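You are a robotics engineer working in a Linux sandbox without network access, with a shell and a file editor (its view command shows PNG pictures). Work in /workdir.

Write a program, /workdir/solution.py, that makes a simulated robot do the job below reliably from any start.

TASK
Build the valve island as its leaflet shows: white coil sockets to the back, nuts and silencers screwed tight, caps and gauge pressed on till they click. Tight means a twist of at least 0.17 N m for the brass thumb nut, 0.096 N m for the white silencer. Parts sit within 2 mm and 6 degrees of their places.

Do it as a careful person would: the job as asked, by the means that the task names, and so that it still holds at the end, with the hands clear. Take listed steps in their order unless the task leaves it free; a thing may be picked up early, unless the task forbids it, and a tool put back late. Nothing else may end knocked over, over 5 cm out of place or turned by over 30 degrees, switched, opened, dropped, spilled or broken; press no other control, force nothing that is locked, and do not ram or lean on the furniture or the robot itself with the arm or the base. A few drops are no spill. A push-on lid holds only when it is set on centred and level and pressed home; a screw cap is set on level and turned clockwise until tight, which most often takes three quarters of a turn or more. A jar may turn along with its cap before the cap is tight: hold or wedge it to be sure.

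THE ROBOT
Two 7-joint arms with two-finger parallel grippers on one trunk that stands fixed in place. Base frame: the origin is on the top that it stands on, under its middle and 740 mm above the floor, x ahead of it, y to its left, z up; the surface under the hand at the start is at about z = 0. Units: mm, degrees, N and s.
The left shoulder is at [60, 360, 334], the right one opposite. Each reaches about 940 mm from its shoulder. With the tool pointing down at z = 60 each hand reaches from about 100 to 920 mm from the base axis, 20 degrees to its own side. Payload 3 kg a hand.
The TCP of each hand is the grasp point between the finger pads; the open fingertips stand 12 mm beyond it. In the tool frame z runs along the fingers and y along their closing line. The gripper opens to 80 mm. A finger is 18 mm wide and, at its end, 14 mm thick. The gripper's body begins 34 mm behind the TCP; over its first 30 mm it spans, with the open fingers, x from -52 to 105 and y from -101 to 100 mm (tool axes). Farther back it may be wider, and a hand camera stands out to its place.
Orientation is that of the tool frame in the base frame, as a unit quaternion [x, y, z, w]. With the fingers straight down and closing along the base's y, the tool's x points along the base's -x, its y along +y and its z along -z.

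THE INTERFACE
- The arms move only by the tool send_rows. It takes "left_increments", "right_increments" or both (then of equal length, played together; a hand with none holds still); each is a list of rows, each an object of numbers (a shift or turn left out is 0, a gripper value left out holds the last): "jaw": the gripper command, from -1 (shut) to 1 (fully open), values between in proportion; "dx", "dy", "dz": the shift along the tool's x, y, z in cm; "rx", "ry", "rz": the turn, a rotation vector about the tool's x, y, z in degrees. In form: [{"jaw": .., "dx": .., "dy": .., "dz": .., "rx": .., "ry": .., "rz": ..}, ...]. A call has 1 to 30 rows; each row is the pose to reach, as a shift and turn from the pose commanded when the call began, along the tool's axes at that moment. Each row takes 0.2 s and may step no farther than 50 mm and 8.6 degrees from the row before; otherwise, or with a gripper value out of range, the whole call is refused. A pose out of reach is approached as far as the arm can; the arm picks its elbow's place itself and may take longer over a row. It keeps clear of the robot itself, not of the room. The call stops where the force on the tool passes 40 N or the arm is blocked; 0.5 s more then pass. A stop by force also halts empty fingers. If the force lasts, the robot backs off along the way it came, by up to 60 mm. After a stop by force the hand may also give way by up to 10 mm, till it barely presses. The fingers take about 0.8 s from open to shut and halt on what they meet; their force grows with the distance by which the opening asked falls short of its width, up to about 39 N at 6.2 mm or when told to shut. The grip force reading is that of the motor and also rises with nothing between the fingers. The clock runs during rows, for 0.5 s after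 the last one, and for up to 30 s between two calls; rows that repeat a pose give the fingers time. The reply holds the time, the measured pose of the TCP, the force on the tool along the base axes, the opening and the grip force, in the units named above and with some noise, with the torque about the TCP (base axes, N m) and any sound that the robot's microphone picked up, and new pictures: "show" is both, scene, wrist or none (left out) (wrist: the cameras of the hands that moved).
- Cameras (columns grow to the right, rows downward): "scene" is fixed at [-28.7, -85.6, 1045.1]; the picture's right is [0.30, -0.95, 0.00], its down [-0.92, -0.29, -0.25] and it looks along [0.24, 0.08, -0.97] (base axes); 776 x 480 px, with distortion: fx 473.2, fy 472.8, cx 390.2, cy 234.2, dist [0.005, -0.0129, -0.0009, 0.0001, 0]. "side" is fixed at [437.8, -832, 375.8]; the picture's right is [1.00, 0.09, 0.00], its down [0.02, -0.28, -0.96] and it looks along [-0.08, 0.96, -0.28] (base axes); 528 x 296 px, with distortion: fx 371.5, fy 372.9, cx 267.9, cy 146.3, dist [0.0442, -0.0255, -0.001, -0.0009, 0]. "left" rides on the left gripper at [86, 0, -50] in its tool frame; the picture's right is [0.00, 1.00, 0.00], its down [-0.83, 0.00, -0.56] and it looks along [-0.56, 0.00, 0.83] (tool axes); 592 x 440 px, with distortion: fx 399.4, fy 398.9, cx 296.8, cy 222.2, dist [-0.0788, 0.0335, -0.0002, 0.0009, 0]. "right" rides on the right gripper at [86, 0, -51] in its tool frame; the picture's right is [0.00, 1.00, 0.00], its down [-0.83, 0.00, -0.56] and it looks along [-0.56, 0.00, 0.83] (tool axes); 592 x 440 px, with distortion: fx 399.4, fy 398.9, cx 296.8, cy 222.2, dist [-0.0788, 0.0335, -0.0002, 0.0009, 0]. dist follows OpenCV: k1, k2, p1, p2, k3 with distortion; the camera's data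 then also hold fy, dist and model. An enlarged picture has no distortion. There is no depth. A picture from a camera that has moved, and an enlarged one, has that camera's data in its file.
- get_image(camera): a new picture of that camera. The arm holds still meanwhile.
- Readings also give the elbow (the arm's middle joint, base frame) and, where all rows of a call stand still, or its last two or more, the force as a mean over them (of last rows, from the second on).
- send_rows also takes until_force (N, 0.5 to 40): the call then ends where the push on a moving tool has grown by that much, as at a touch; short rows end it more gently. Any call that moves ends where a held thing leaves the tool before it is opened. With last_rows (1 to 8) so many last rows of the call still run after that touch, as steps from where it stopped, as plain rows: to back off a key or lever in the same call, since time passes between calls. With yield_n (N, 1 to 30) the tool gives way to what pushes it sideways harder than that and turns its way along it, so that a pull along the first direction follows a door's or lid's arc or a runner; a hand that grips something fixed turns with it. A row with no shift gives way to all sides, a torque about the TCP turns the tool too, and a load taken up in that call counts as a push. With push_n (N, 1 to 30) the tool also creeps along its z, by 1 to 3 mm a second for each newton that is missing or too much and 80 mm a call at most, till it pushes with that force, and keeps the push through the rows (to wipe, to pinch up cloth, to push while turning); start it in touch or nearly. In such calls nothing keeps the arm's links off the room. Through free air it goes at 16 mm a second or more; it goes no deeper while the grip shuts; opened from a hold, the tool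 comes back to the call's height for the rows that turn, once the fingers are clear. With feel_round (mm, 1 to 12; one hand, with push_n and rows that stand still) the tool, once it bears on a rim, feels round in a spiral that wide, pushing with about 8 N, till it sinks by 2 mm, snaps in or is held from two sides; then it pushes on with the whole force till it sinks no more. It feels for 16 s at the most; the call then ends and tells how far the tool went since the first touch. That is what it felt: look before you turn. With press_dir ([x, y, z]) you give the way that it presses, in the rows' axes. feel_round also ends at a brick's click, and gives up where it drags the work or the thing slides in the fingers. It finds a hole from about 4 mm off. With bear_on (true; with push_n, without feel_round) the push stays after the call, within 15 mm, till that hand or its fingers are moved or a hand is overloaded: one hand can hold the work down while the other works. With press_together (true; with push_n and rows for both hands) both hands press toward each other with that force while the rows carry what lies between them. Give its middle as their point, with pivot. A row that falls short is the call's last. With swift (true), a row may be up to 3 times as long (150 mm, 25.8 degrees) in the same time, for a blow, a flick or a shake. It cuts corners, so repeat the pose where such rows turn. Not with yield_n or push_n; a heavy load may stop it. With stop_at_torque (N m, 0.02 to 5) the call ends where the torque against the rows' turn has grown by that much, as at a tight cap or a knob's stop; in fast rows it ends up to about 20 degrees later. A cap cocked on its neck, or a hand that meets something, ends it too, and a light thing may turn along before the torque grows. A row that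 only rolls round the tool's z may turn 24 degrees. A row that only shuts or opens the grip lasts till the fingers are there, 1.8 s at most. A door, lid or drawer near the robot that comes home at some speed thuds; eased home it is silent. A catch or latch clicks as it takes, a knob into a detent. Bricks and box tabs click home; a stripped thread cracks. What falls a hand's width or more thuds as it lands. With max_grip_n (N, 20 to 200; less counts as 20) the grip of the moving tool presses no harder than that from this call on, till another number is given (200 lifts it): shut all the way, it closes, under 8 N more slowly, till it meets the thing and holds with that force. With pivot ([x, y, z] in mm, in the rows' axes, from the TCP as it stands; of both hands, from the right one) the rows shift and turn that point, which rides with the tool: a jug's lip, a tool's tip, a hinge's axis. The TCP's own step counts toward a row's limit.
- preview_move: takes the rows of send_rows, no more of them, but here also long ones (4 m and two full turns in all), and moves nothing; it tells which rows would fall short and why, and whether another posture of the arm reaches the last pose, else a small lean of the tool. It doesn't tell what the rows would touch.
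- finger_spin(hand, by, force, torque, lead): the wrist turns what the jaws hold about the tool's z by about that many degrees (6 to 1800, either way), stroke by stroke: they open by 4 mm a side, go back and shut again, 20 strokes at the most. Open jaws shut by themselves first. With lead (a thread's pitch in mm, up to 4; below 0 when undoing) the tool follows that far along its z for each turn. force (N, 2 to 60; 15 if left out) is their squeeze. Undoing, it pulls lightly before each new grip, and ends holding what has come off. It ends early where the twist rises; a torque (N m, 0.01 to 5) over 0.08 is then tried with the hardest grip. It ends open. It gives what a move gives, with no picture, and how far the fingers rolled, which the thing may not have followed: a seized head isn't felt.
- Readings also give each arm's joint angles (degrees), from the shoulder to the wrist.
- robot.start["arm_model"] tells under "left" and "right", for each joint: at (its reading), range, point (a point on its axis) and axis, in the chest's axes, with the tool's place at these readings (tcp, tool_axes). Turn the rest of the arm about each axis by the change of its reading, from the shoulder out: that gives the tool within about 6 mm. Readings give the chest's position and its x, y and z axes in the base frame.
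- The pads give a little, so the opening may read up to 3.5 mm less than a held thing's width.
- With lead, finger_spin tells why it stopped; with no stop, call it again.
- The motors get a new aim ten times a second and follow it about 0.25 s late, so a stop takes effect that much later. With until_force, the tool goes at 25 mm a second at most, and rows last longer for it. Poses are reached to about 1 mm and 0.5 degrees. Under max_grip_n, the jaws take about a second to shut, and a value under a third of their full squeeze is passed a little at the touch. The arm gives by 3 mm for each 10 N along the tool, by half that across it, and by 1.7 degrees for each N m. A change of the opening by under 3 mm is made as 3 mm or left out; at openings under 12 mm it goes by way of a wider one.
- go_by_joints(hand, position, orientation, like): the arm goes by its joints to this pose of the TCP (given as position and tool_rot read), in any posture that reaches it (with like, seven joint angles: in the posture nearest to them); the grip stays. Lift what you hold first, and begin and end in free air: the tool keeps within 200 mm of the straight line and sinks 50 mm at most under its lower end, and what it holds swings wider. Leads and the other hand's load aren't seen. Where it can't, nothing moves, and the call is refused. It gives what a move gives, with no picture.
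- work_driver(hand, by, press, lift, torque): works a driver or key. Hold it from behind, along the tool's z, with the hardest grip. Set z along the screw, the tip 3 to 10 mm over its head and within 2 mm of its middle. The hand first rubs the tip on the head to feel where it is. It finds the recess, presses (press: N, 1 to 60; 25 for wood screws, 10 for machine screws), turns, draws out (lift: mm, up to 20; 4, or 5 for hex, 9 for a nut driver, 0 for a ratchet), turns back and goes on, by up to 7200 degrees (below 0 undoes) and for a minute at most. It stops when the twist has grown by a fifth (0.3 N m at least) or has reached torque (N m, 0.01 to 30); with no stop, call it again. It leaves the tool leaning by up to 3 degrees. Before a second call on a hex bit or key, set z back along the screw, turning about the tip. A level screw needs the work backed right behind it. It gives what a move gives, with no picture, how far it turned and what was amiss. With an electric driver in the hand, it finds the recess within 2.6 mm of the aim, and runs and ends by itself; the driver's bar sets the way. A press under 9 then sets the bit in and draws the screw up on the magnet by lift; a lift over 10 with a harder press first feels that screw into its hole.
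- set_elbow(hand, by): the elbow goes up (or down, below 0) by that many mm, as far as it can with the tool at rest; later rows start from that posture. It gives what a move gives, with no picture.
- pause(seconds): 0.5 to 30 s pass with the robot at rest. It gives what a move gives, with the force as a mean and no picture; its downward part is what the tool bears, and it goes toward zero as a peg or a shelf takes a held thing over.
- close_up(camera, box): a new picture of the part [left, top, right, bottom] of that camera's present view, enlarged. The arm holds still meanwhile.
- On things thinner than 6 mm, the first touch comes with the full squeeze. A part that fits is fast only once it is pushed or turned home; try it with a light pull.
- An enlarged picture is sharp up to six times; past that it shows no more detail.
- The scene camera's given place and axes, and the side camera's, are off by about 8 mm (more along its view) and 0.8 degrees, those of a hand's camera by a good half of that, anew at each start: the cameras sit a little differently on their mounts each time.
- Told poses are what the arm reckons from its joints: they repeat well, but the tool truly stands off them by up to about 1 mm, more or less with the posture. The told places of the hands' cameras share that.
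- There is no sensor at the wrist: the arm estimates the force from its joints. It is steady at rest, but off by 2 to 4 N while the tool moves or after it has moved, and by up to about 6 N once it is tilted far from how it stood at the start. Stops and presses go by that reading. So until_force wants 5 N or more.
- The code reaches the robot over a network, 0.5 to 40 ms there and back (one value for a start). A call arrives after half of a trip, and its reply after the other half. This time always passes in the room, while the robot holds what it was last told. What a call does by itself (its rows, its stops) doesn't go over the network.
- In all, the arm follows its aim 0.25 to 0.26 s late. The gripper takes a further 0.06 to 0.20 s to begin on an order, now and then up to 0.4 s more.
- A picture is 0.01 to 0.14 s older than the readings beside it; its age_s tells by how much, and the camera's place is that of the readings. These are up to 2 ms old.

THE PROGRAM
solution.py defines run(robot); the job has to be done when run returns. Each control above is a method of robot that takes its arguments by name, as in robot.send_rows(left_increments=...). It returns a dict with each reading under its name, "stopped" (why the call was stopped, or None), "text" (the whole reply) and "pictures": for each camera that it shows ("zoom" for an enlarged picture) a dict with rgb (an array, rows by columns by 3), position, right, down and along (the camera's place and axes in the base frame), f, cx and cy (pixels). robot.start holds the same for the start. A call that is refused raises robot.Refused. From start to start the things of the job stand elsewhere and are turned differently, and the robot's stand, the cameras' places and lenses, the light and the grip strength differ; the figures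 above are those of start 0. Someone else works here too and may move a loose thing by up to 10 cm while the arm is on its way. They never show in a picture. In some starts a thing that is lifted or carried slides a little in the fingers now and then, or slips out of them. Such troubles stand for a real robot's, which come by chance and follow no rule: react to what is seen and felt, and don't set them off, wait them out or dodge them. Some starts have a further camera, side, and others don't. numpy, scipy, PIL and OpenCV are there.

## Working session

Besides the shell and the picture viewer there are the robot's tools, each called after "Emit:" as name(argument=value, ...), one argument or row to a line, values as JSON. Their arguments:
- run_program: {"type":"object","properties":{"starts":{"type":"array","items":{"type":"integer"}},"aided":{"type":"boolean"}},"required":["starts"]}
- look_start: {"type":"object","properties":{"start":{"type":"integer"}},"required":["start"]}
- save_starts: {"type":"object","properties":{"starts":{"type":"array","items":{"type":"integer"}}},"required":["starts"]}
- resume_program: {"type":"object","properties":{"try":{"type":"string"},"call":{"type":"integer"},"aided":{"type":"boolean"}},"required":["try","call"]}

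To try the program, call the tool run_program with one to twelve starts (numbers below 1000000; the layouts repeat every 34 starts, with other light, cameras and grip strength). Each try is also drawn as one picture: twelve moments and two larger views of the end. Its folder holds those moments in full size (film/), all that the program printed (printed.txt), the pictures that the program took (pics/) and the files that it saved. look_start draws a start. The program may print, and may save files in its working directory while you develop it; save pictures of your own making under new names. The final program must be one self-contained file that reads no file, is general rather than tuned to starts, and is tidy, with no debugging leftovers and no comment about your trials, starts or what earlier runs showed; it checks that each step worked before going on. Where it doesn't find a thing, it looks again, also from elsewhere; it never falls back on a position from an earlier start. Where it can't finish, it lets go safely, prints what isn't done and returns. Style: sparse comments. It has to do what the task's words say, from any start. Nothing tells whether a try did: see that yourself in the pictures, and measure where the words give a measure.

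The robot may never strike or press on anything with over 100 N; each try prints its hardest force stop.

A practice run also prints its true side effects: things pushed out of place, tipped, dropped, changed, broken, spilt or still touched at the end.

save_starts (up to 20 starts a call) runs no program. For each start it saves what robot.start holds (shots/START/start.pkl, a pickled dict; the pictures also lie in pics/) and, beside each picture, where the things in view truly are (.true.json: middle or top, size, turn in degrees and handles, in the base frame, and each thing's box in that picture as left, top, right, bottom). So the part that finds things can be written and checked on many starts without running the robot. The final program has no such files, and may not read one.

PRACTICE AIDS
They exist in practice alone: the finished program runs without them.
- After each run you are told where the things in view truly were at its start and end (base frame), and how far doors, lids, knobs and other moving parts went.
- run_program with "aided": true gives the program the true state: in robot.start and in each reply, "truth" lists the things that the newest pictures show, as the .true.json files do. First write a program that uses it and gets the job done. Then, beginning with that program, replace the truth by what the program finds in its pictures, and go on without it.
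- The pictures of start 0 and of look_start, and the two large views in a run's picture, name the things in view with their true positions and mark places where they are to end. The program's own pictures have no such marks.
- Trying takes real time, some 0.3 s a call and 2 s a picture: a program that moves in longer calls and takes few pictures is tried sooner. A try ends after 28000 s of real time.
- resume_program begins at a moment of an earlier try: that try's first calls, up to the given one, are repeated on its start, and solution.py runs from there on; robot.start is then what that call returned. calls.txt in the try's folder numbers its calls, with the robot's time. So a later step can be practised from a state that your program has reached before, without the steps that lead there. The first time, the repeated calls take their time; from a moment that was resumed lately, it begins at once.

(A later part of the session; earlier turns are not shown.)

```bash
cd /workdir && cat src/p4_vision.py src/p5_find.py
```

```text
# ---------------------------------------------------------------- pictures

# Hue (degrees), its tolerance and the least saturation of each paint, in log colour.
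PAINTS = {"orange": (62, 11, 0.5), "red": (35, 16, 0.42), "green": (172, 30, 0.24), "blue": (240, 25, 0.38),
          "brass": (74, 16, 0.42), "yellow": (82, 12, 0.6)}
CHROMA = np.array([[0.7071, -0.7071, 0], [0.4082, 0.4082, -0.8165]], np.float32)


class Camera:
    """What has been learnt about one camera: its true mount and the colour that it gives the mat."""

    def __init__(self, arm=None):
        self.arm, self.fix = arm, np.eye(4)
        self.mat = np.log([86.0, 94.0, 95.0])


class View:
    def __init__(self, picture, camera, joints=None, screens=()):
        self.camera, self.joints, self.screens = camera, joints, list(screens)
        self.rgb = picture["rgb"]
        self.height, self.width = self.rgb.shape[:2]
        axes = np.array([picture["right"], picture["down"], picture["along"]]).T
        self.told = pose(picture["position"], Rotation.from_matrix(axes).as_matrix())
        self.focal = np.array([picture["f"], picture.get("fy", picture["f"])])
        self.centre = np.array([picture["cx"], picture["cy"]])
        self.dist = np.array(picture.get("dist", np.zeros(5)), float)
        self.cache = {}
        self.locate()

    def locate(self, frame=None):
        if frame is None:
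            frame = self.told @ self.camera.fix
            if self.joints is not None:
                frame = self.camera.arm.bias(self.joints) @ frame
        self.frame, self.back, self.eye, self.cones = frame, inv(frame), frame[:3, 3], {}

    def project(self, points):
        p = apply(self.back, points)
        xy = np.clip(p[..., :2] / np.maximum(p[..., 2:], 1.0), -2, 2)
        x, y = xy[..., 0], xy[..., 1]
        k1, k2, p1, p2, _ = self.dist
        r2 = x * x + y * y
        g = 1 + k1 * r2 + k2 * r2 * r2
        xy = np.stack([x * g + 2 * p1 * x * y + p2 * (r2 + 2 * x * x),
                       y * g + 2 * p2 * x * y + p1 * (r2 + 2 * y * y)], -1)
        return xy * self.focal + self.centre

    def on_level(self, pixels, z):
        """Where the rays of these pixels meet the height z."""
        xy = (np.asarray(pixels, float).reshape(-1, 1, 2) - self.centre) / self.focal
        xy = cv2.undistortPoints(xy, np.eye(3), self.dist)[:, 0]
        rays = np.c_[xy, np.ones(len(xy))] @ self.frame[:3, :3].T
        return self.eye + rays * ((z - self.eye[2]) / np.minimum(rays[:, 2], -1e-3))[:, None]

    def inside(self, uv, border=2):
        return ((uv > border) & (uv < (self.width - 1 - border, self.height - 1 - border))).all(-1)

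    def hidden(self, points, things=()):
        """Whether one of these posed shapes, or the robot, is in front of each point."""
        out = np.zeros(len(points), bool)
        if len(points):
            ways = unit(points - self.eye)
            axis = unit(ways.mean(0))
            spread = np.arccos(min(1.0, (ways @ axis).min()))
            for shape, T in [*things, *self.screens]:
                key = (id(shape), T.tobytes())
                if key not in self.cones:
                    off = apply(T, shape.cover[:, :3]) - self.eye
                    size = np.arcsin(np.minimum(shape.cover[:, 3] / np.linalg.norm(off, axis=1), 1))
                    self.cones[key] = (unit(off) * 0.99999, np.where(size > 1.5, np.pi, size), inv(T))
                centres, sizes, back = self.cones[key]
                if (np.arccos(centres @ axis) < sizes + spread).any():
                    out |= shape.hides(apply(back, points), apply(back, self.eye))
        return out

    def sample(self, image, uv):
        flat = np.asarray(uv, np.float32).reshape(len(uv), -1, 2)
        out = cv2.remap(image, flat, None, cv2.INTER_LINEAR, borderMode=cv2.BORDER_REPLICATE)
        return out.reshape(uv.shape[:-1] + image.shape[2:])

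    @property
    def smooth(self):
        if "smooth" not in self.cache:
            self.cache["smooth"] = cv2.GaussianBlur(self.rgb.astype(np.float32), (0, 0), 0.7)
        return self.cache["smooth"]

    @property
    def colours(self):
        """Log colour, with the mat's brightness at zero and the camera's cast taken out."""
        return np.log(self.smooth + 8) - (self.camera.mat + (0.1, 0.0, -0.02)).astype(np.float32)

    @property
    def tones(self):
        """One plane for each tone: 1 where the pixel may have it."""
        if "tones" not in self.cache:
            colours = self.colours
            chroma, light = colours @ CHROMA.T, colours.mean(2)
            hue = np.degrees(np.arctan2(chroma[..., 1], chroma[..., 0]))
            strength = np.linalg.norm(chroma, axis=2)
            planes = {None: light < -99, "hole": light < -99, "black": (light < -0.12) & (strength < 0.24),
                      "white": (light > -0.05) & (strength < 0.3) & (chroma[..., 1] > -0.05)}
            for name, (middle, spread, least) in PAINTS.items():
                planes[name] = (abs(wrap(hue - middle)) < spread) & (strength > least)
            self.cache["tones"] = np.stack([planes[t] for t in TONES]).astype(np.uint8)
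        return self.cache["tones"]

    def has_tone(self, uv, tones):
        x, y = np.clip(np.rint(uv), 0, (self.width - 1, self.height - 1)).astype(int).T
        return self.tones[tones, y, x].T > 0


def lit(shape, T, points):
    """A weight that is small near the foot of a thing, where it stands in its own shade."""
    heights = shape.corners @ T[2, :3] + T[2, 3]
    return np.clip((points[:, 2] - heights.min()) / min(0.7 * np.ptp(heights), 18), 0.2, 1)


class Outline:
    """The edges of a posed shape that a view shows, and the contrast across each of them."""

    def __init__(self, view, shape, T, others=(), reach=4.0, step=0.5):
        self.step = step
        e = shape.edges
        front = np.einsum("nki,ni->nk", e[:, 2:], unit(apply(inv(T), view.eye) - e[:, 0]))
        rim = (front[:, 0] > 0) != (front[:, 1] > 0)
        pick = np.flatnonzero(rim | (shape.sharp & (front.min(1) > 0.12)))
        points = apply(T, e[pick, 0])
        uv = view.project(points)
        keep = view.inside(uv, 3)
        keep[keep] = ~view.hidden(points[keep], [(shape, T), *others])
        self.share = keep.mean() if len(keep) else 0.0
        pick, self.points, self.uv = pick[keep], points[keep], uv[keep]
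        self.own, self.rim, self.tones = e[pick, 0], rim[pick], shape.edge_tones[pick]
        self.count = len(pick)
        if not self.count:
            return
        along = view.project(self.points + e[pick, 1] @ T[:3, :3].T) - self.uv
        length = np.linalg.norm(along, axis=1)
        self.weight = np.minimum(length, 6.0) / 3 * lit(shape, T, self.points)
        along = unit(along)
        self.normal = along[:, ::-1] * (1, -1)
        slope = np.stack([view.project(self.points + 0.1 * a) - self.uv for a in np.eye(3)], 2) * 10
        pull = np.einsum("nk,nki->ni", self.normal, slope)
        marks = self.tones == TONES.index("hole")
        out = np.where(marks[:, None], np.cross(e[pick, 1], UP), e[pick, 2] + e[pick, 3]) @ T[:3, :3].T
        sign = np.where((pull * out).sum(1) < 0, -1.0, 1.0)[:, None]
        self.normal, self.pull = self.normal * sign, pull * sign
        n = int(reach / self.step) + 2
        offsets = np.arange(-n, n + 1) * self.step
        line = self.uv[:, None] + offsets[:, None] * self.normal[:, None]
        aside = (along * np.minimum(length / 3, 2.0)[:, None])[:, None]
        colour = sum(view.sample(view.smooth, line + k * aside) for k in (-1, 0, 1)) / 3
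        change = colour[:, 2:] - colour[:, :-2]
        grey = change.mean(2)
        self.offsets = offsets[1:-1]
        self.slope = np.sqrt(grey ** 2 + 4 * ((change - grey[..., None]) ** 2).mean(2))
        self.contrast = self.slope / (colour[:, 1:-1].mean(2) + 15)
        painted = self.rim & (self.tones >= TONES.index("orange"))
        inner = view.has_tone(line[:, 1:-1] - 2 * self.normal[:, None], self.tones)
        outer = view.has_tone(line[:, 1:-1] + 2.5 * self.normal[:, None], self.tones)
        trust = np.where(painted[:, None], np.where(inner, np.where(outer, 0.5, 1.0), 0.25), 1.0)
        darker = self.rim & (self.tones == TONES.index("black"))
        trust = np.where(darker[:, None] & (grey < 0), 0.4, trust)
        self.merit = trust * self.contrast / (self.contrast + 0.03)

    def peaks(self, spread):
        """For each edge point the offset of the likeliest edge in the picture, and its merit."""
        s = self.slope
        top = (s[:, 1:-1] >= s[:, :-2]) & (s[:, 1:-1] > s[:, 2:])
        merit = self.merit[:, 1:-1] * top
        k = np.argmax(merit ** 2 * np.exp(-0.5 * (self.offsets[1:-1] / spread) ** 2), 1)
        rows = np.arange(self.count)
        a, b, c = s[rows, k], s[rows, k + 1], s[rows, k + 2]
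        between = np.clip(0.5 * (a - c) / np.minimum(a - 2 * b + c, -1e-6), -0.5, 0.5)
        return self.offsets[k + 1] + between * self.step, merit[rows, k]

    def best_slide(self, slides):
        """The one of these shifts that puts the outline on the strongest edges, and their merit."""
        k = np.rint((slides @ self.pull.T - self.offsets[0]) / self.step).astype(int)
        merit = self.merit[np.arange(self.count), np.clip(k, 0, len(self.offsets) - 1)]
        total = merit @ self.weight / self.weight.sum()
        return slides[np.argmax(total)], total.max()

    def agreement(self):
        if self.count < 8:
            return 0.0
        offset, merit = self.peaks(1.5)
        near = np.exp(-0.5 * (offset / 1.0) ** 2) * np.minimum(merit / 0.6, 1)
        weight = self.weight * np.where(self.rim, 1.0, 0.6)
        return float(near @ weight / weight.sum())


ON_TABLE = (30, 30, 0.01, 0.01, 0.01, 30)


def fit(views, shape, T, others=(), free=ON_TABLE, axes=np.eye(3), spreads=(4, 3, 2, 1.5, 1, 1)):
    """Moves T until the shape's edges lie on the pictures' edges; free is how far each of the
    three shifts and three turns about the given axes may plausibly go."""
    centre, moved = apply(T, shape.middle), np.zeros(6)
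    basis, start = pose(centre, axes), T
    stiffness = np.diag(1 / np.array(free, float) ** 2)
    for spread in spreads:
        rows, misses, weights = [], [], []
        for view in views:
            o = Outline(view, shape, T, others, 2 * spread)
            if o.count >= 6:
                offset, merit = o.peaks(spread)
                arm = o.points - apply(T, shape.middle)
                rows.append(np.c_[o.pull @ axes, np.radians(np.cross(arm, o.pull)) @ axes])
                misses.append(offset)
                weights.append(o.weight * merit ** 2)
        if not rows:
            break
        J, miss, weight = np.vstack(rows), np.concatenate(misses), np.concatenate(weights)
        step = np.zeros(6)
        for _ in range(4):
            w = weight / (1 + ((miss - J @ step) / (0.5 * spread)) ** 2) ** 2
            step = np.linalg.solve(J.T @ (J * w[:, None]) + stiffness, J.T @ (w * miss) - stiffness @ moved)
        moved += step
        T = basis @ twist(moved) @ inv(basis) @ start
    return T


def tone_fill(view, shape, T, others=()):
    """How much of what should be seen of the shape has the right tone, each tone counting alike."""
    points = apply(T, shape.skin[:, 0])
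    facing = (shape.skin[:, 1] @ T[:3, :3].T * unit(view.eye - points)).sum(1)
    uv = view.project(points)
    keep = (facing > 0.2) & (shape.skin_tones > 0) & view.inside(uv)
    if others is not None:
        keep[keep] = ~view.hidden(points[keep], [(shape, T), *others])
    if not keep.any():
        return 1.0
    tones, area = shape.skin_tones[keep], (facing * lit(shape, T, points))[keep]
    total = np.bincount(tones, area)
    right = np.bincount(tones, area * view.has_tone(uv[keep], tones))
    weight = np.minimum(total / total.sum(), 0.3)
    return float((right / np.maximum(total, 1e-6)) @ weight / weight.sum())


def rate(views, shape, T, others=()):
    """From 0 to 1, how well the pictures bear out the shape at T."""
    total, weights, most = 0.0, 1e-6, 0.0
    for view in views:
        o = Outline(view, shape, T, others, 3.0)
        if o.count >= 12:
            painted = o.rim & (o.tones >= TONES.index("orange"))
            spill = view.has_tone(o.uv[painted] + 4 * o.normal[painted], o.tones[painted]).sum() / (o.rim.sum() + 1)
            weight = o.weight.sum() * o.share
            total += weight * o.agreement() * (0.2 + 0.8 * tone_fill(view, shape, T, others)) * (1 - spill)
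            weights += weight
            most = max(most, o.share)
    return total / weights * min(1.0, most / 0.4)


# ---------------------------------------------------------------- finding things

SURE, LIKELY = 0.68, 0.5


def plan_view(view, frame, xs, ys):
    """The picture as seen square-on in the frame's xy plane, rows along ys, and where it is valid."""
    x, y = np.meshgrid(xs, ys)
    uv = view.project(apply(frame, np.stack([x, y, 0 * x], -1)))
    return view.sample(view.smooth, uv), view.inside(uv)


def spot_manifold(view):
    """The island's frame from the twelve port dots in one picture, and how well they match."""
    xs, ys = np.arange(-650.0, 350.0), np.arange(130.0, 480.0)
    base = shift(z=DECK) @ turn("z", -90)
    flat, valid = plan_view(view, base, xs, ys)
    grey = np.log(flat.mean(2) + 8)
    dark = cv2.morphologyEx(grey, cv2.MORPH_BLACKHAT, cv2.getStructuringElement(cv2.MORPH_ELLIPSE, (13, 13)))
    dark = (dark * valid).astype(np.float32)
    best = (0.0, None)
    for angle in np.arange(-21.0, 22.0, 3.0):
        pattern = np.zeros((91, 151), np.float32)
        for x, y, _ in apply(turn("z", angle), np.c_[PORTS, np.zeros(12)]):
            cv2.circle(pattern, (round(16 * (75 + x)), round(16 * (45 + y))), 44, 1.0, -1, shift=4)
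        pattern = cv2.GaussianBlur(pattern, (0, 0), 1.3)
        match = cv2.matchTemplate(dark, pattern, cv2.TM_CCOEFF_NORMED)
        match *= cv2.matchTemplate(dark, pattern / pattern.sum(), cv2.TM_CCORR) > 0.08
        _, score, _, (col, row) = cv2.minMaxLoc(match)
        if score > best[0]:
            best = (score, base @ shift(xs[col + 75], ys[row + 45]) @ turn("z", angle))
    return best


def patches(view, tone, size, z):
    """Pixels in the middle of patches of that tone and about that size, and how clear each is."""
    key = (tone, size)
    if key not in view.cache:
        plane = view.tones[TONES.index(tone)].astype(np.float32)
        colours = view.colours
        if tone == "black":
            feature = plane * (np.clip(-colours.mean(2), 0, 1) + np.clip(4 * (colours @ (1, 0, -1) + 0.1), 0, 0.5))
        elif tone == "white":
            feature = np.clip(colours.mean(2), -0.5, 1)
        else:
            feature = plane
        reach = (view.eye[2] - z) / max(-view.frame[2, 2], 0.5)
        sigma = 0.3 * size * view.focal[0] / reach
        near, wide = (cv2.GaussianBlur(np.float32(feature), (0, 0), s) for s in (sigma, 2 * sigma))
        peak = near - (1.0 if tone == "white" else 0.5) * wide
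        top = (peak == cv2.dilate(peak, np.ones((int(3 * sigma) | 1,) * 2))) & (peak > 0.1)
        rows, cols = np.nonzero(top & (cv2.blur(plane, (int(2 * sigma) | 1,) * 2) > 0.35))
        view.cache[key] = np.c_[cols, rows], peak[rows, cols] * (2.0 if tone == "white" else 1.0)
    return view.cache[key]


def best_views(views, point, others, count=3):
    """The views that show that point best."""
    merits = []
    for view in views:
        off = view.eye - point
        if off[2] > 0.45 * np.linalg.norm(off) and view.inside(view.project(point), 4):
            near = point + np.array([[0, 0, 0], [12, 0, 0], [-12, 0, 0], [0, 12, 0], [0, -12, 0]])
            clear = (view.inside(view.project(near)) & ~view.hidden(near, others)).mean()
            merits.append((clear ** 2 * off[2] / (off @ off), view))
    return [view for merit, view in sorted(merits, key=lambda m: -m[0])[:count] if merit > 0]


def attitudes(name, fallen):
    """The orientations to try for a part."""
    kind = KINDS[name]
    rests = [np.eye(4)] + (kind.fallen if fallen else [])
    if name == "silencer":
        rests = kind.fallen if fallen else kind.fallen[:1]
    out = []
    for rest in rests:
        standing = abs(rest[2, 2]) > 0.99
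        span = kind.period if standing or name == "block" else 360
        out += [turn("z", yaw) @ rest for yaw in range(0, span, 15)]
    return out


def match_patch(views, view, pixel, name, tone, level, others, fallen):
    """The best pose for a part that lies on that level and shows its tone at that pixel of the view."""
    shape = SHAPES[name]
    steps = np.arange(-9.0, 9.1, 1.0)
    slides = np.array([(x, y, 0) for x in steps for y in steps if x * x + y * y < 90])
    guesses = []
    for R in attitudes(name, fallen):
        T = resting(shape, R, level)
        T = shift(*(view.on_level(pixel, level + 15)[0] - apply(T, shape.middle))[:2]) @ T
        facing = np.maximum(shape.skin[:, 1] @ T[:3, :3].T @ unit(view.eye - T[:3, 3]), 0)
        weight = facing * (shape.skin_tones == TONES.index(tone))
        if weight.sum() > 1:
            middle = apply(T, weight @ shape.skin[:, 0] / weight.sum())
            T = shift(*(view.on_level(pixel, middle[2])[0] - middle)[:2]) @ T
            scale = view.focal[0] / np.linalg.norm(view.eye - middle)
            o = Outline(view, shape, T, others, 10 * scale, max(0.5, scale / 2))
            if o.count >= 12:
                slide, merit = o.best_slide(slides)
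                T = shift(*slide) @ T
                guesses.append((merit * (0.2 + 0.8 * tone_fill(view, shape, T, None)), scale, T))
    guesses.sort(key=lambda g: -g[0])
    best = None
    for merit, scale, T in guesses[:6 if fallen else 4]:
        if merit < max(0.25, 0.75 * guesses[0][0]) or (best and best.score > 0.8):
            break
        T = fit([view], shape, T, others, spreads=np.maximum(scale, 1) * np.array([3, 2, 1.2]))
        if rate([view], shape, T, others) > 0.3:
            T = fit(views, shape, T, others, spreads=(2.5, 1.5, 1))
            score = rate(views, shape, T, others)
            if best is None or score > best.score:
                best = Thing(name, T, score)
    return best


def overlap(a, b):
    """Whether two things would take up the same room."""
    apart = np.linalg.norm(a.centre - b.centre)
    if apart > a.shape.radius + b.shape.radius:
        return False
    return apart < 12 or b.shape.depth(apply(inv(b.T) @ a.T, a.shape.cloud)).min() < -3


def seeds_for(views, name, known, level, where):
    """Patches that may be a part of that name, as point, view, pixel and tone; the likeliest first."""
    others, seeds, ranks = posed(known), [], []
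    height = level + min(1.2 * SHAPES[name].middle[2], 25)
    for tone, size in KINDS[name].patches.items():
        mine, strengths = [], []
        for view in views:
            pixels, strength = patches(view, tone, size, height)
            if len(pixels):
                points = view.on_level(pixels, height)
                keep = view.inside(pixels, 5) & where(points) & (unit(view.eye - points)[:, 2] > 0.5)
                keep[keep] = ~view.hidden(points[keep], others)
                mine += [(p, view, px, tone) for p, px in zip(points[keep], pixels[keep])]
                strengths += list(strength[keep])
        # A true patch shows in every view of its place.
        points, votes, chances = np.array([s[0] for s in mine]), np.zeros(len(mine)), np.zeros(len(mine))
        for view in views if mine else ():
            shown = view.inside(view.project(points), 15) & (unit(view.eye - points)[:, 2] > 0.55)
            shown[shown] = ~view.hidden(points[shown], others)
            near = np.linalg.norm(points[:, None] - points, axis=2) < 16
            vote = (near * np.array([s[1] is view for s in mine]) * strengths).max(1)
            votes, chances = votes + vote, chances + (shown | (vote > 0))
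        seeds += mine
        ranks += [vote / (chance + 0.3) * unit(s[1].eye - s[0])[2] for vote, chance, s in zip(votes, chances, mine)]
    return [seeds[i] for i in np.argsort(ranks)[::-1]]


def candidates(views, name, known, level, where, fallen=False, enough=1):
    """Places where a part of that name may lie on that level, the best first; where tests points."""
    others, found, tried = posed(known), [], []
    for point, view, pixel, tone in seeds_for(views, name, known, level, where):
        sure = [t for t in found if t.score > SURE]
        if len(sure) >= enough or len(tried) >= 10 + 3 * enough:
            break
        if any(t.shape.depth(apply(inv(t.T), point)) < 8 for t in sure) \
                or sum(np.linalg.norm(p - point) < 16 for p in tried) >= 2:
            continue
        tried.append(point)
        thing = match_patch(best_views(views, point, others), view, pixel, name, tone, level, others, fallen)
        if thing and thing.score > 0.25 and not any(overlap(thing, t) for t in known):
            found.append(thing)
    kept = []
    for thing in sorted(found, key=lambda t: -t.score):
        if not any(overlap(thing, t) for t in kept):
            kept.append(thing)
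    return kept


def find_drilled(views, name, known, level, where):
    """A grey bar or block on that level, by the two dark holes farthest apart in its top."""
    shape, others, guesses = SHAPES[name], posed(known), []
    top, span = level + shape.corners[:, 2].max(), {"bar": 176.0, "holder": 120.6}[name]
    for view in views:
        light = view.colours.mean(2)
        size = int(14 * view.focal[0] / (view.eye[2] - top)) | 1
        dark = cv2.morphologyEx(light, cv2.MORPH_BLACKHAT, np.ones((size, size)))
        dark = cv2.GaussianBlur(dark, (0, 0), size / 8)
        rows, cols = np.nonzero((dark == cv2.dilate(dark, np.ones((size, size)))) & (dark > 0.17))
        if len(rows) < 2:
            continue
        dots = view.on_level(np.c_[cols, rows], top)
        keep = where(dots) & (unit(view.eye - dots)[:, 2] > 0.5)
        keep[keep] = ~view.hidden(dots[keep], others)
        dots, depths = dots[keep], dark[rows, cols][keep]
        for i, j in zip(*np.nonzero(np.triu(abs(np.linalg.norm(dots[:, None] - dots, axis=2) - span) < 4))):
            way = dots[j] - dots[i]
            between = view.project(dots[i] + np.r_[0.1:0.35:6j, 0.65:0.9:6j][:, None] * way)
            if view.has_tone(between, TONES.index("white")).mean() > 0.7:
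                T = shift(*(dots[i] + way / 2)[:2], level) @ turn("z", np.degrees(np.arctan2(way[1], way[0])))
                guesses.append((min(depths[i], depths[j]) - view.sample(light, between).std(), view, T))
    best = Thing(name, None, 0.0)
    for _, view, T in sorted(guesses, key=lambda g: -g[0])[:40]:
        T = fit([view], shape, T, others, spreads=(2, 1))
        if best.score < SURE and rate([view], shape, T, others) > 0.4:
            seeing = best_views(views, apply(T, shape.middle) + 12 * UP, others)
            T = fit(seeing, shape, T, others, spreads=(3, 2, 1))
            best = max(best, Thing(name, T, rate(seeing, shape, T, others)), key=lambda t: t.score)
    return [best] if best.score > LIKELY else []


def find_leaflet(views, island, lefts):
    """A leaflet standing behind the island, with its left end somewhere in that range."""
    rim = np.array([(u, 5, 9) for u in np.linspace(-200, 200, 17)]
                   + [(u, 0.5 * r, 0.866 * r) for u in (-203, 203) for r in (30, 60, 90, 120)])
    mat = np.array([(u, -6, 0) for u in np.linspace(-200, 200, 17)]
                   + [(u, v, 0) for u in (-217, 217) for v in (0, 5, 10, 15)])
    guesses = np.array([island @ shift(u + 210, v, -DECK) @ turn("z", yaw) for u in np.arange(*lefts, 6.0)
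                        for v in range(120, 280, 5) for yaw in (-6, -4, -2, 0, 2, 4, 6)])
    points = np.einsum("nij,pj->npi", guesses[:, :3, :3], np.vstack([rim, mat])) + guesses[:, None, :3, 3]
    total = np.zeros(len(guesses))
    for view in views:
        uv = view.project(points)
        light, seen = np.clip(view.sample(view.colours.mean(2), uv), 0, 0.6), view.inside(uv)
        total += ((light[:, :len(rim)] - light[:, len(rim):]) * seen[:, :len(rim)] * seen[:, len(rim):]).sum(1)
    T = fit(views, SHAPES["leaflet"], guesses[np.argmax(total)], spreads=(3, 2, 1))
    return Thing("leaflet", T, total.max())


def find_strangers(views, island, known):
    """Whatever stands on the neighbour's mat, as round posts."""
    xs, ys = np.arange(424.0, 640.0, 2), np.arange(-100.0, 200.0, 2)
    frame = island @ shift(z=12 - DECK)
    points = apply(frame, np.stack([*np.meshgrid(xs, ys), np.zeros((len(ys), len(xs)))], -1))
    odd, seen = np.zeros(points.shape[:2]), np.zeros(points.shape[:2])
    for view in views:
        uv = view.project(points)
        valid = view.inside(uv) & (unit(view.eye - points)[..., 2] > 0.65)
        valid[valid] = ~view.hidden(points[valid], posed(known))
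        if valid.sum() > 2000:
            colours = view.sample(view.colours, uv)
            off = colours - np.median(colours[valid], axis=0)
            differs = (np.linalg.norm(off @ CHROMA.T, axis=2) > 0.1) | (abs(off.mean(2) + 0.15) > 0.45)
            odd, seen = odd + valid * differs, seen + valid
    taken = cv2.morphologyEx((odd > 0.6 * seen).astype(np.uint8), cv2.MORPH_CLOSE, np.ones((5, 5)))
    depth, posts = 2 * cv2.distanceTransform(np.pad(taken, 1), cv2.DIST_L2, 5)[1:-1, 1:-1], []
    while depth.max() > 11:
        _, radius, _, (col, row) = cv2.minMaxLoc(depth)
        posts.append(rod(2 * radius + 2, -DECK, 2, at=(xs[col], ys[row])))
        cv2.circle(depth, (col, row), int(radius / 2) + 2, 0, -1)
    return [Thing("strangers", island, shape=Shape(posts, (), 3.0))] if posts else []
```

```bash
cd /workdir && cat src/p6_rig.py src/p7_room.py src/p8_survey.py
```

```text
# ---------------------------------------------------------------- the robot

ROW_KEYS = ("dx", "dy", "dz", "rx", "ry", "rz")


class Rig:
    """The robot's readings, and its moves in terms of base-frame poses."""

    def __init__(self, robot):
        self.robot, self.state = robot, dict(robot.start)
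        chest = pose(self.state["chest position"], np.array(self.state["chest axes"]).T)
        self.arms = {h: Arm(self.state["arm_model"][h], chest) for h in HANDS}
        self.cameras = {h: Camera(self.arms[h]) for h in HANDS}
        self.lenses = {h: View(self.state["pictures"][h], self.cameras[h]) for h in HANDS}
        self.mounts = {h: inv(self.tool(h)) @ self.lenses[h].told for h in HANDS}

    def call(self, control, **arguments):
        try:
            reply = getattr(self.robot, control)(**arguments)
        except self.robot.Refused as refusal:
            raise Trouble(f"{control} was refused: {refusal}")
        self.state.update(reply)
        return reply

    def tool(self, hand):
        told = pose(self.state[hand + "_position"], Rotation.from_quat(self.state[hand + "_tool_rot"]).as_matrix())
        return self.arms[hand].bias(self.joints(hand)) @ told

    def joints(self, hand):
        return np.array(self.state[hand + "_joint angles"], float)

    def opening(self, hand):
        return float(self.state[hand + "_opening"])

    def rows(self, hand, goals, step, spin=8.0):
        """Rows that lead in straight lines through the goals."""
        back, last, out = inv(self.tool(hand)), np.zeros(6), []
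        for goal in goals:
            move = untwist(back @ goal)
            change = move - last
            count = int(np.ceil(max(np.linalg.norm(change[:3]) / step, np.linalg.norm(change[3:]) / spin, 0.1)))
            out += [last + change * (k + 1) / count for k in range(count)]
            last = move
        if len(out) > 30:
            return self.rows(hand, goals, 1.2 * step, min(1.2 * spin, 24.0))
        return [dict(zip(ROW_KEYS, (move * (0.1, 0.1, 0.1, 1, 1, 1)).tolist())) for move in out]

    def can_glide(self, hand, *goals):
        reply = self.robot.preview_move(**{hand + "_increments": self.rows(hand, goals, 20)})
        return not reply.get(hand + " hand would fall short")

    def glide(self, hand, *goals, step=20.0, **options):
        return self.call("send_rows", **{hand + "_increments": self.rows(hand, goals, step)}, **options)

    def jaws(self, hand, width):
        self.call("send_rows", **{hand + "_increments": [{"jaw": float(np.clip(width / 40 - 1, -1, 1))}]})

    def swing(self, hand, T, q):
        T = inv(self.arms[hand].bias(q)) @ T
        return self.call("go_by_joints", hand=hand, position=T[:3, 3].tolist(), like=q.tolist(),
                         orientation=Rotation.from_matrix(T[:3, :3]).as_quat().tolist())

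    def screens(self, hand, T, opening, joints):
        """What of the robot can block this hand's camera."""
        balls = [MAST_BALLS]
        for side, arm in self.arms.items():
            links = np.c_[arm.balls(joints[side])[0], arm.radii]
            balls += [links[arm.link_of < 5] if side == hand else links, arm.foot]
        balls = np.vstack(balls)
        return [(Balls(balls[:, :3], balls[:, 3]), np.eye(4))] + [
            (SHAPES["finger"], T @ turn("z", a) @ shift(y=opening / 2)) for a in (0, 180)]

    def look(self, hand):
        picture = self.call("get_image", camera=hand)["pictures"][hand]
        joints = {h: self.joints(h) for h in HANDS}
        screens = self.screens(hand, self.tool(hand), self.opening(hand), joints)
        return View(picture, self.cameras[hand], joints[hand], screens)

    def gaze(self, hand, target, yaw, distance, slant):
        """The tool pose from which the camera sees target at that distance, slant degrees off the vertical."""
        R = turn("z", yaw) @ DOWN @ turn("y", 34 - slant)
        camera = R @ self.mounts[hand]
        return shift(*(target - distance * camera[:3, 2] - camera[:3, 3])) @ R


# ---------------------------------------------------------------- keeping clear

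# Boxes in tool axes, as x, y and z ranges: body, back plate, camera, its bracket and the wrist.
BODY = np.array([[-23, 23, -101, 101, -58, -34], [-32, 32, -101, 101, -104, -58], [-52, -23, -25, 25, -90, -47],
                 [68, 96, -17, 17, -68, -32], [96, 105, -17, 17, -62, -40], [25, 70, -8, 8, -100, -58],
                 [-48, 48, -48, 48, -260, -104], [-32, 32, -92, 92, -150, -104]], float)
BOX_CORNERS = np.array([[x, y, z] for x in (0, 1) for y in (2, 3) for z in (4, 5)])
WALL, WINDOW = 420.0, -810.0


def finger_boxes(opening):
    w = opening / 2
    one = np.array([[-9, 9, w, w + 14.5, -6, 12], [-10, 10, w, w + 21, -20, -6], [-11, 11, w, w + 28, -34, -20]])
    return np.vstack([one, one[:, [0, 1, 3, 2, 4, 5]] * (1, 1, -1, -1, 1, 1)])


class Room:
    """What stands on the bench, and ways for the arms to get about among it."""

    def __init__(self, rig):
        self.rig, self.things, self.island, self.table = rig, [], None, 0.0
        self.loads = dict.fromkeys(HANDS)
        self.parking = {}
        for hand, side in zip(HANDS, (1, -1)):
            q = rig.arms[hand].postures(shift(330, 450 * side, 500) @ DOWN)
            self.parking[hand] = q[np.argmin(np.abs(q[:, [0, 2, 4]]).sum(1))]
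        self.update()

    def update(self):
        """To be called when things have come, gone or moved."""
        clouds = [apply(t.T, t.shape.cloud) for t in self.things]
        self.cloud = np.vstack(clouds + [np.zeros((0, 3))])
        self.tree = cKDTree(self.cloud)
        self.tall = cKDTree(self.cloud[self.cloud[:, 2] > self.table + 60])

    def named(self, name):
        return [t for t in self.things if t.name == name]

    def others(self, *things):
        return [t for t in self.things if t not in things]

    def replace(self, old, new):
        self.things = self.others(*old) + list(new)
        self.update()

    def plane_gaps(self, points):
        gap = points[..., 2] - self.table
        if self.island is not None:
            local = apply(inv(self.island), points)
            gap = np.minimum(gap, np.minimum(WALL - local[..., 1], local[..., 0] - WINDOW))
        return gap

    def box_gaps(self, T, boxes, far=25.0):
        """Distances, up to far, from boxes in the axes of T to the things and to the table and walls."""
        corners = apply(T, boxes[:, BOX_CORNERS])
        flat = self.plane_gaps(corners).min(1)
        low, high = corners.min((0, 1)) - far, corners.max((0, 1)) + far
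        near = apply(inv(T), self.cloud[((self.cloud > low) & (self.cloud < high)).all(1)])
        gaps = np.full(len(boxes), far)
        for i, box in enumerate(boxes if len(near) else ()):
            out = np.maximum(box[::2] - near, near - box[1::2])
            out = out[out.max(1) < far]
            if len(out):
                gaps[i] = min(far, (np.linalg.norm(out.clip(0), axis=1) + out.max(1).clip(None, 0)).min())
        return gaps, flat

    def hand_gaps(self, T, opening):
        """The room round the fingers, round the rest of the hand, and under the fingertips."""
        gaps, flat = self.box_gaps(T, np.vstack([finger_boxes(opening), BODY]))
        return gaps[:6].min(), min(gaps[6:].min(), flat[6:].min()), flat[:6].min()

    def arm_gaps(self, hand, q, beside=None):
        """The room round the arm's links in each posture, with the other arm parked or at beside."""
        arm, second = self.rig.arms[hand], self.rig.arms[other(hand)]
        balls = arm.balls(q)
        fixed = np.vstack([np.c_[second.balls(self.parking[other(hand)] if beside is None else beside)[0],
                                 second.radii], second.foot])
        gap = np.minimum(arm.own_gap(q, balls), ball_gap(balls, arm.radii, fixed[:, :3], fixed[:, 3]) - 10)
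        links = (arm.link_of >= 2) & (arm.link_of <= 5)
        room = np.minimum(self.plane_gaps(balls[:, links]),
                          self.tall.query(balls[:, links], distance_upper_bound=150)[0]) - arm.radii[links]
        return np.minimum(gap, room.min(1) - 10)

    def postures(self, hand, T, least=0.0):
        """The postures that reach T with room to spare, and the cost of each, the cheapest first."""
        arm = self.rig.arms[hand]
        q = arm.postures(T, 6.0)
        if not len(q):
            return q, np.zeros(0)
        gap = self.arm_gaps(hand, q)
        cost = (12 * np.exp(-arm.slack(q) / 10) + 8 * np.exp(-gap.clip(0) / 20) + (q[:, 2] / 60) ** 2
                + (q[:, 4] / 70) ** 2 + 6 * np.exp(-(q[:, 3] - arm.limits[3, 0]) / 25))
        order = [i for i in np.argsort(cost) if gap[i] > least]
        return q[order], cost[order]

    def follow(self, hand, q, T):
        """The posture for T that is nearest to q, if there is one close by."""
        found, cost = self.postures(hand, T)
        if len(found):
            change = np.linalg.norm(found - q, axis=1)
            best = np.argmin(change + 2 * cost)
            if change[best] < 70:
                return found[best]
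        return None

    def leeway(self, hand, q):
        """For each posture, by how much the room round arm, hand and load passes what a swing needs."""
        arm = self.rig.arms[hand]
        boxes = [finger_boxes(self.rig.opening(hand)), BODY]
        if self.loads[hand] is not None:
            part, held = self.loads[hand]
            corners = apply(held, part.shape.corners)
            boxes.append(np.c_[corners.min(0), corners.max(0)].reshape(1, 6))
        hands = [np.min(self.box_gaps(T, np.vstack(boxes))) for T in arm.tools(q)]
        return np.minimum(np.array(hands) - 18, self.arm_gaps(hand, q, self.rig.joints(other(hand))) - 8)

    def is_free(self, hand, a, b):
        q = np.linspace(a, b, int(np.abs(b - a).max() / 4) + 4)
        spare = self.leeway(hand, q)
        way = np.linalg.norm(np.diff(self.rig.arms[hand].tools(q)[:, :3, 3], axis=0), axis=1).cumsum()
        way = np.r_[0, way]
        allowed = np.minimum(0, np.minimum(spare[0] - 1 + 0.1 * way, spare[-1] - 1 + 0.1 * (way[-1] - way)))
        return (spare >= allowed).all()

    def detours(self, hand, a, b):
        """Lists of postures to pass on the way from a to b, the shortest first."""
        arm = self.rig.arms[hand]
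        yield []
        ends = [a, b]
        for lift in (40, 90, 170):
            raised = [self.follow(hand, q, shift(z=lift) @ arm.tools(q)[0]) for q in (a, b)]
            ends = [old if new is None else new for old, new in zip(ends, raised)]
            yield ends
        chance = np.random.default_rng(0)
        for attempt in range(40):
            middle = self.parking[hand] + chance.normal(0, 20, 7) * (attempt > 0)
            middle[6] = (a[6] + b[6]) / 2
            if arm.slack(middle) > 5:
                yield [middle] if attempt % 2 else [ends[0], middle, ends[1]]

    def travel(self, hand, q, T=None):
        """Swings the arm through free air to the posture q, which has the tool at T."""
        rig, arm, start = self.rig, self.rig.arms[hand], self.rig.joints(hand)
        for via in self.detours(hand, start, q):
            path = [start, *via, q]
            if all(self.is_free(hand, a, b) for a, b in zip(path, path[1:])):
                break
        else:
            raise Trouble("no free way for the arm")
        stops = [p for a, b in zip(path, path[1:]) if np.abs(b - a).max() > 0.5
                 for p in np.linspace(a, b, int(np.abs((b - a) * (1, 1, 1, 1, 0.6, 0.8, 0.3)).max() / 50) + 2)[1:]]
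        for i, stop in enumerate(stops):
            goal = T if T is not None and i == len(stops) - 1 else arm.tools(stop)[0]
            reply = rig.swing(hand, goal, stop)
            if reply["stopped"] or np.linalg.norm((rig.tool(hand) - goal)[:3, 3]) > 8:
                raise Trouble(f"the arm did not arrive ({reply['stopped']})")

    def reach(self, hand, T):
        """Brings the tool to T, with the other arm parked."""
        q, cost = self.postures(hand, T)
        if not len(q):
            raise Trouble("out of reach")
        self.park(other(hand))
        self.travel(hand, q[np.argmin(cost + np.linalg.norm(q - self.rig.joints(hand), axis=1) / 60)], T)

    def park(self, hand):
        if np.abs(self.rig.joints(hand) - self.parking[hand]).max() > 8:
            self.travel(hand, self.parking[hand])


# ---------------------------------------------------------------- looking about

def calibrate(sightings, island):
    """The island's pose, the hand cameras' true mounts and the joint errors, from views of the manifold."""
    cameras, data = list(dict.fromkeys(view.camera for view, _ in sightings)), []
    for view, T in sightings:
        view.locate(view.told)
        o = Outline(view, SHAPES["manifold"], T, (), 3.0)
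        offset, merit = o.peaks(1.0)
        good = (merit > 0.55) & (abs(offset) < 1.0) & (o.own[:, 2] > -0.1)
        weight = np.sqrt(o.weight[good] / o.weight[good].sum()) * np.linalg.norm(view.eye - T[:3, 3]) / view.focal[0]
        data.append((view, o.own[good], o.normal[good], (o.uv + offset[:, None] * o.normal)[good], weight))
    prior = np.r_[[30, 30, 30, 0.1, 0.1, 5], np.tile([8, 8, 8, 0.7, 0.7, 0.7] + [0.12] * 7, len(cameras))]

    def misses(x):
        for camera, own in zip(cameras, x[6:].reshape(-1, 13)):
            camera.fix, camera.arm.errors = twist(own[:6]), own[6:]
        T, out = island @ twist(x[:6]), []
        for view, own, normal, seen, weight in data:
            view.locate()
            out.append(weight * ((view.project(apply(T, own)) - seen) * normal).sum(1))
        return out

    x = least_squares(lambda x: np.concatenate([0.06 * x / prior, *misses(x)]), np.zeros(len(prior))).x
    return island @ twist(x[:6]), [np.linalg.norm(miss) for miss in misses(x)]


def sight_manifold(view):
    """The manifold's pose as this view has it; the port pattern alone leaves station, row and scale open."""
    score, G = spot_manifold(view)
    if score < 0.4:
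        return None
    shape, ray, found = SHAPES["manifold"], view.eye - G[:3, 3], []
    spreads = max(1.0, view.focal[0] / np.linalg.norm(ray)) * np.array([3, 2, 1.5, 1, 0.7])
    for u, rise, v in itertools.product((0, -34, 34), (0, -8, 8), (0, -9, 9)):
        T = shift(*(rise * ray / ray[2])) @ G @ shift(u, v)
        T = fit([view], shape, T, free=(9, 9, 9, 1, 1, 5), spreads=spreads)
        found.append((Outline(view, shape, T).agreement(), T))
        if found[-1][0] > 0.85:
            break
    agreement, T = max(found, key=lambda f: f[0])
    return T if agreement > 0.5 else None


class Survey:
    """Finds the island, learns the hand cameras on it, and finds the things round it."""

    def __init__(self, room):
        self.room, self.rig = room, room.rig
        self.views, self.sightings, self.outlooks = [], [], None

    def set_island(self, T):
        room = self.room
        room.island, room.table = T, T[2, 3] - DECK
        for thing in room.things:
            if thing.name in ("manifold", "fittings"):
                thing.T = T
        room.update()

    def locate_island(self):
        room, rig = self.room, self.rig
        T = sight_manifold(View(rig.state["pictures"]["scene"], Camera()))
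        for hand, y in (("left", 300), ("right", -100), ("left", 100), ("left", 520), ("right", -350)):
            if T is None:
                room.reach(hand, rig.gaze(hand, np.array([280, y, 0.0]), 0, 480, 0))
                T = sight_manifold(rig.look(hand))
        if T is None:
            raise Trouble("the manifold was not found")
        T = shift(*T[:2, 3], DECK) @ turn("z", yaw_of(T))
        # Until the leaflets are found, the whole back of the bench counts as taken up by them.
        room.things = [Thing("manifold", T), Thing("fittings", T)]
        room.things += [Thing("leaflet", T @ shift(u, 150, -DECK)) for u in (-220, 200, 620)]
        self.set_island(T)

    def learn_camera(self, hand):
        room, rig = self.room, self.rig

        def posture(yaw, distance, slant):
            T = rig.gaze(hand, room.island[:3, 3], yaw, distance, slant)
            q, cost = room.postures(hand, T, 10)
            if len(q) and cost[0] < 9 and min(room.hand_gaps(T, 80)) > 20:
                return q[0, 6], T
            return None

        shots = []
        for distance, slant, picks in ((200, 34, (0, 0.5, 1)), (250, 0, (0.25, 0.75)), (230, 50, (0.5,))):
            options = [p for yaw in range(0, 360, 15) if (p := posture(yaw, distance, slant))]
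            options.sort(key=lambda p: p[0])
            shots += [options[round(f * (len(options) - 1))] for f in picks if options]
        for _, T in sorted(shots, key=lambda p: p[0]):
            try:
                room.reach(hand, T)
            except Trouble:
                continue
            self.add(rig.look(hand))
        if sum(view.camera is rig.cameras[hand] for view, _ in self.sightings) < 3:
            raise Trouble(f"the {hand} camera could not be set up on the manifold")

    def add(self, view):
        self.views.append(view)
        if view.inside(view.project(self.room.island[:3, 3]), 30) and (T := sight_manifold(view)) is not None:
            self.sightings.append((view, T))

    def settle_cameras(self):
        middle = np.median([T[:3, 3] for _, T in self.sightings], axis=0)
        sightings = [(view, T) for view, T in self.sightings if np.linalg.norm(T[:3, 3] - middle) < 22]
        while True:
            if min(sum(view.camera is c for view, _ in sightings) for c in self.rig.cameras.values()) < 3:
                raise Trouble("the views of the manifold do not agree")
            T, misses = calibrate(sightings, self.room.island)
            if max(misses) < 1.0:
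                break
            sightings.pop(np.argmax(misses))
        self.set_island(T)
        for view in self.views:
            view.locate()
        mat = apply(T, [[u, v, -DECK] for u in range(-380, 380, 10) for v in range(-100, 160, 10)])
        for camera in self.rig.cameras.values():
            seen = []
            for view in self.views:
                if view.camera is camera:
                    uv = view.project(mat)
                    seen += list(view.sample(view.smooth, uv)[self.visible(view, mat)])
                    view.cache.clear()
            camera.mat = np.log(np.median(seen, axis=0) + 8)

    def visible(self, view, points):
        seen = view.inside(view.project(points), 22)
        seen[seen] = ~view.hidden(points[seen], posed(t for t in self.room.things if t.name == "manifold"))
        return seen

    def plan_outlooks(self):
        """Poses from which a hand's camera overlooks a part of the bench, and the spots that each shows."""
        room, rig = self.room, self.rig
        spots = apply(room.island, [[u, v, 15 - DECK] for u in range(-600, 561, 20) for v in range(-340, 341, 20)])
        local = apply(inv(room.island), spots)
        self.spots = spots[(spots[:, 0] > -60) & ((local[:, 1] < 230) | (abs(abs(local[:, 0]) - 330) < 130))]
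        self.outlooks = []
        for hand in HANDS:
            for u in (-430, -220, 0, 220, 400):
                for v, yaw in [(v, yaw) for v in (-190, -40, 120) for yaw in range(0, 360, 45)]:
                    T = rig.gaze(hand, apply(room.island, (u, v, -DECK)), yaw, 440, 5)
                    q, cost = room.postures(hand, T, 15)
                    if len(q) and cost[0] < 7 and min(room.hand_gaps(T, 80)) > 24:
                        view = copy.copy(rig.lenses[hand])
                        view.locate(T @ rig.mounts[hand])
                        view.screens = rig.screens(hand, T, 80, {**room.parking, hand: q[0]})
                        self.outlooks.append((hand, T, q[0], self.visible(view, self.spots)))

    def next_view(self, wanted, hands=HANDS):
        """Takes the picture that shows most of the wanted spots, and wants these less from then on."""
        rig = self.rig
        gains = [(wanted @ shown) * (hand in hands) * (1 - np.abs(q - rig.joints(hand)).max() / 1500)
                 for hand, _, q, shown in self.outlooks]
        for i in np.argsort(gains)[::-1][:6]:
            hand, T, q, shown = self.outlooks[i]
            try:
                self.room.park(other(hand))
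                rig.jaws(hand, 80) if rig.opening(hand) < 75 else None
                self.room.travel(hand, q, T)
            except Trouble:
                continue
            wanted[shown] *= 0.2
            return rig.look(hand)
        raise Trouble("no place to look from")

    def explore(self):
        self.locate_island()
        self.plan_outlooks()
        wanted = np.ones(len(self.spots))
        for hand, side in zip(HANDS, (1, -1)):
            self.learn_camera(hand)
            mine = wanted * (side * self.spots[:, 1] > -60)
            for _ in range(5):
                if max(mine @ shown for h, _, _, shown in self.outlooks if h == hand) < 60:
                    break
                self.add(self.next_view(mine, [hand]))
                wanted[self.visible(self.views[-1], self.spots)] *= 0.2
        self.settle_cameras()
```

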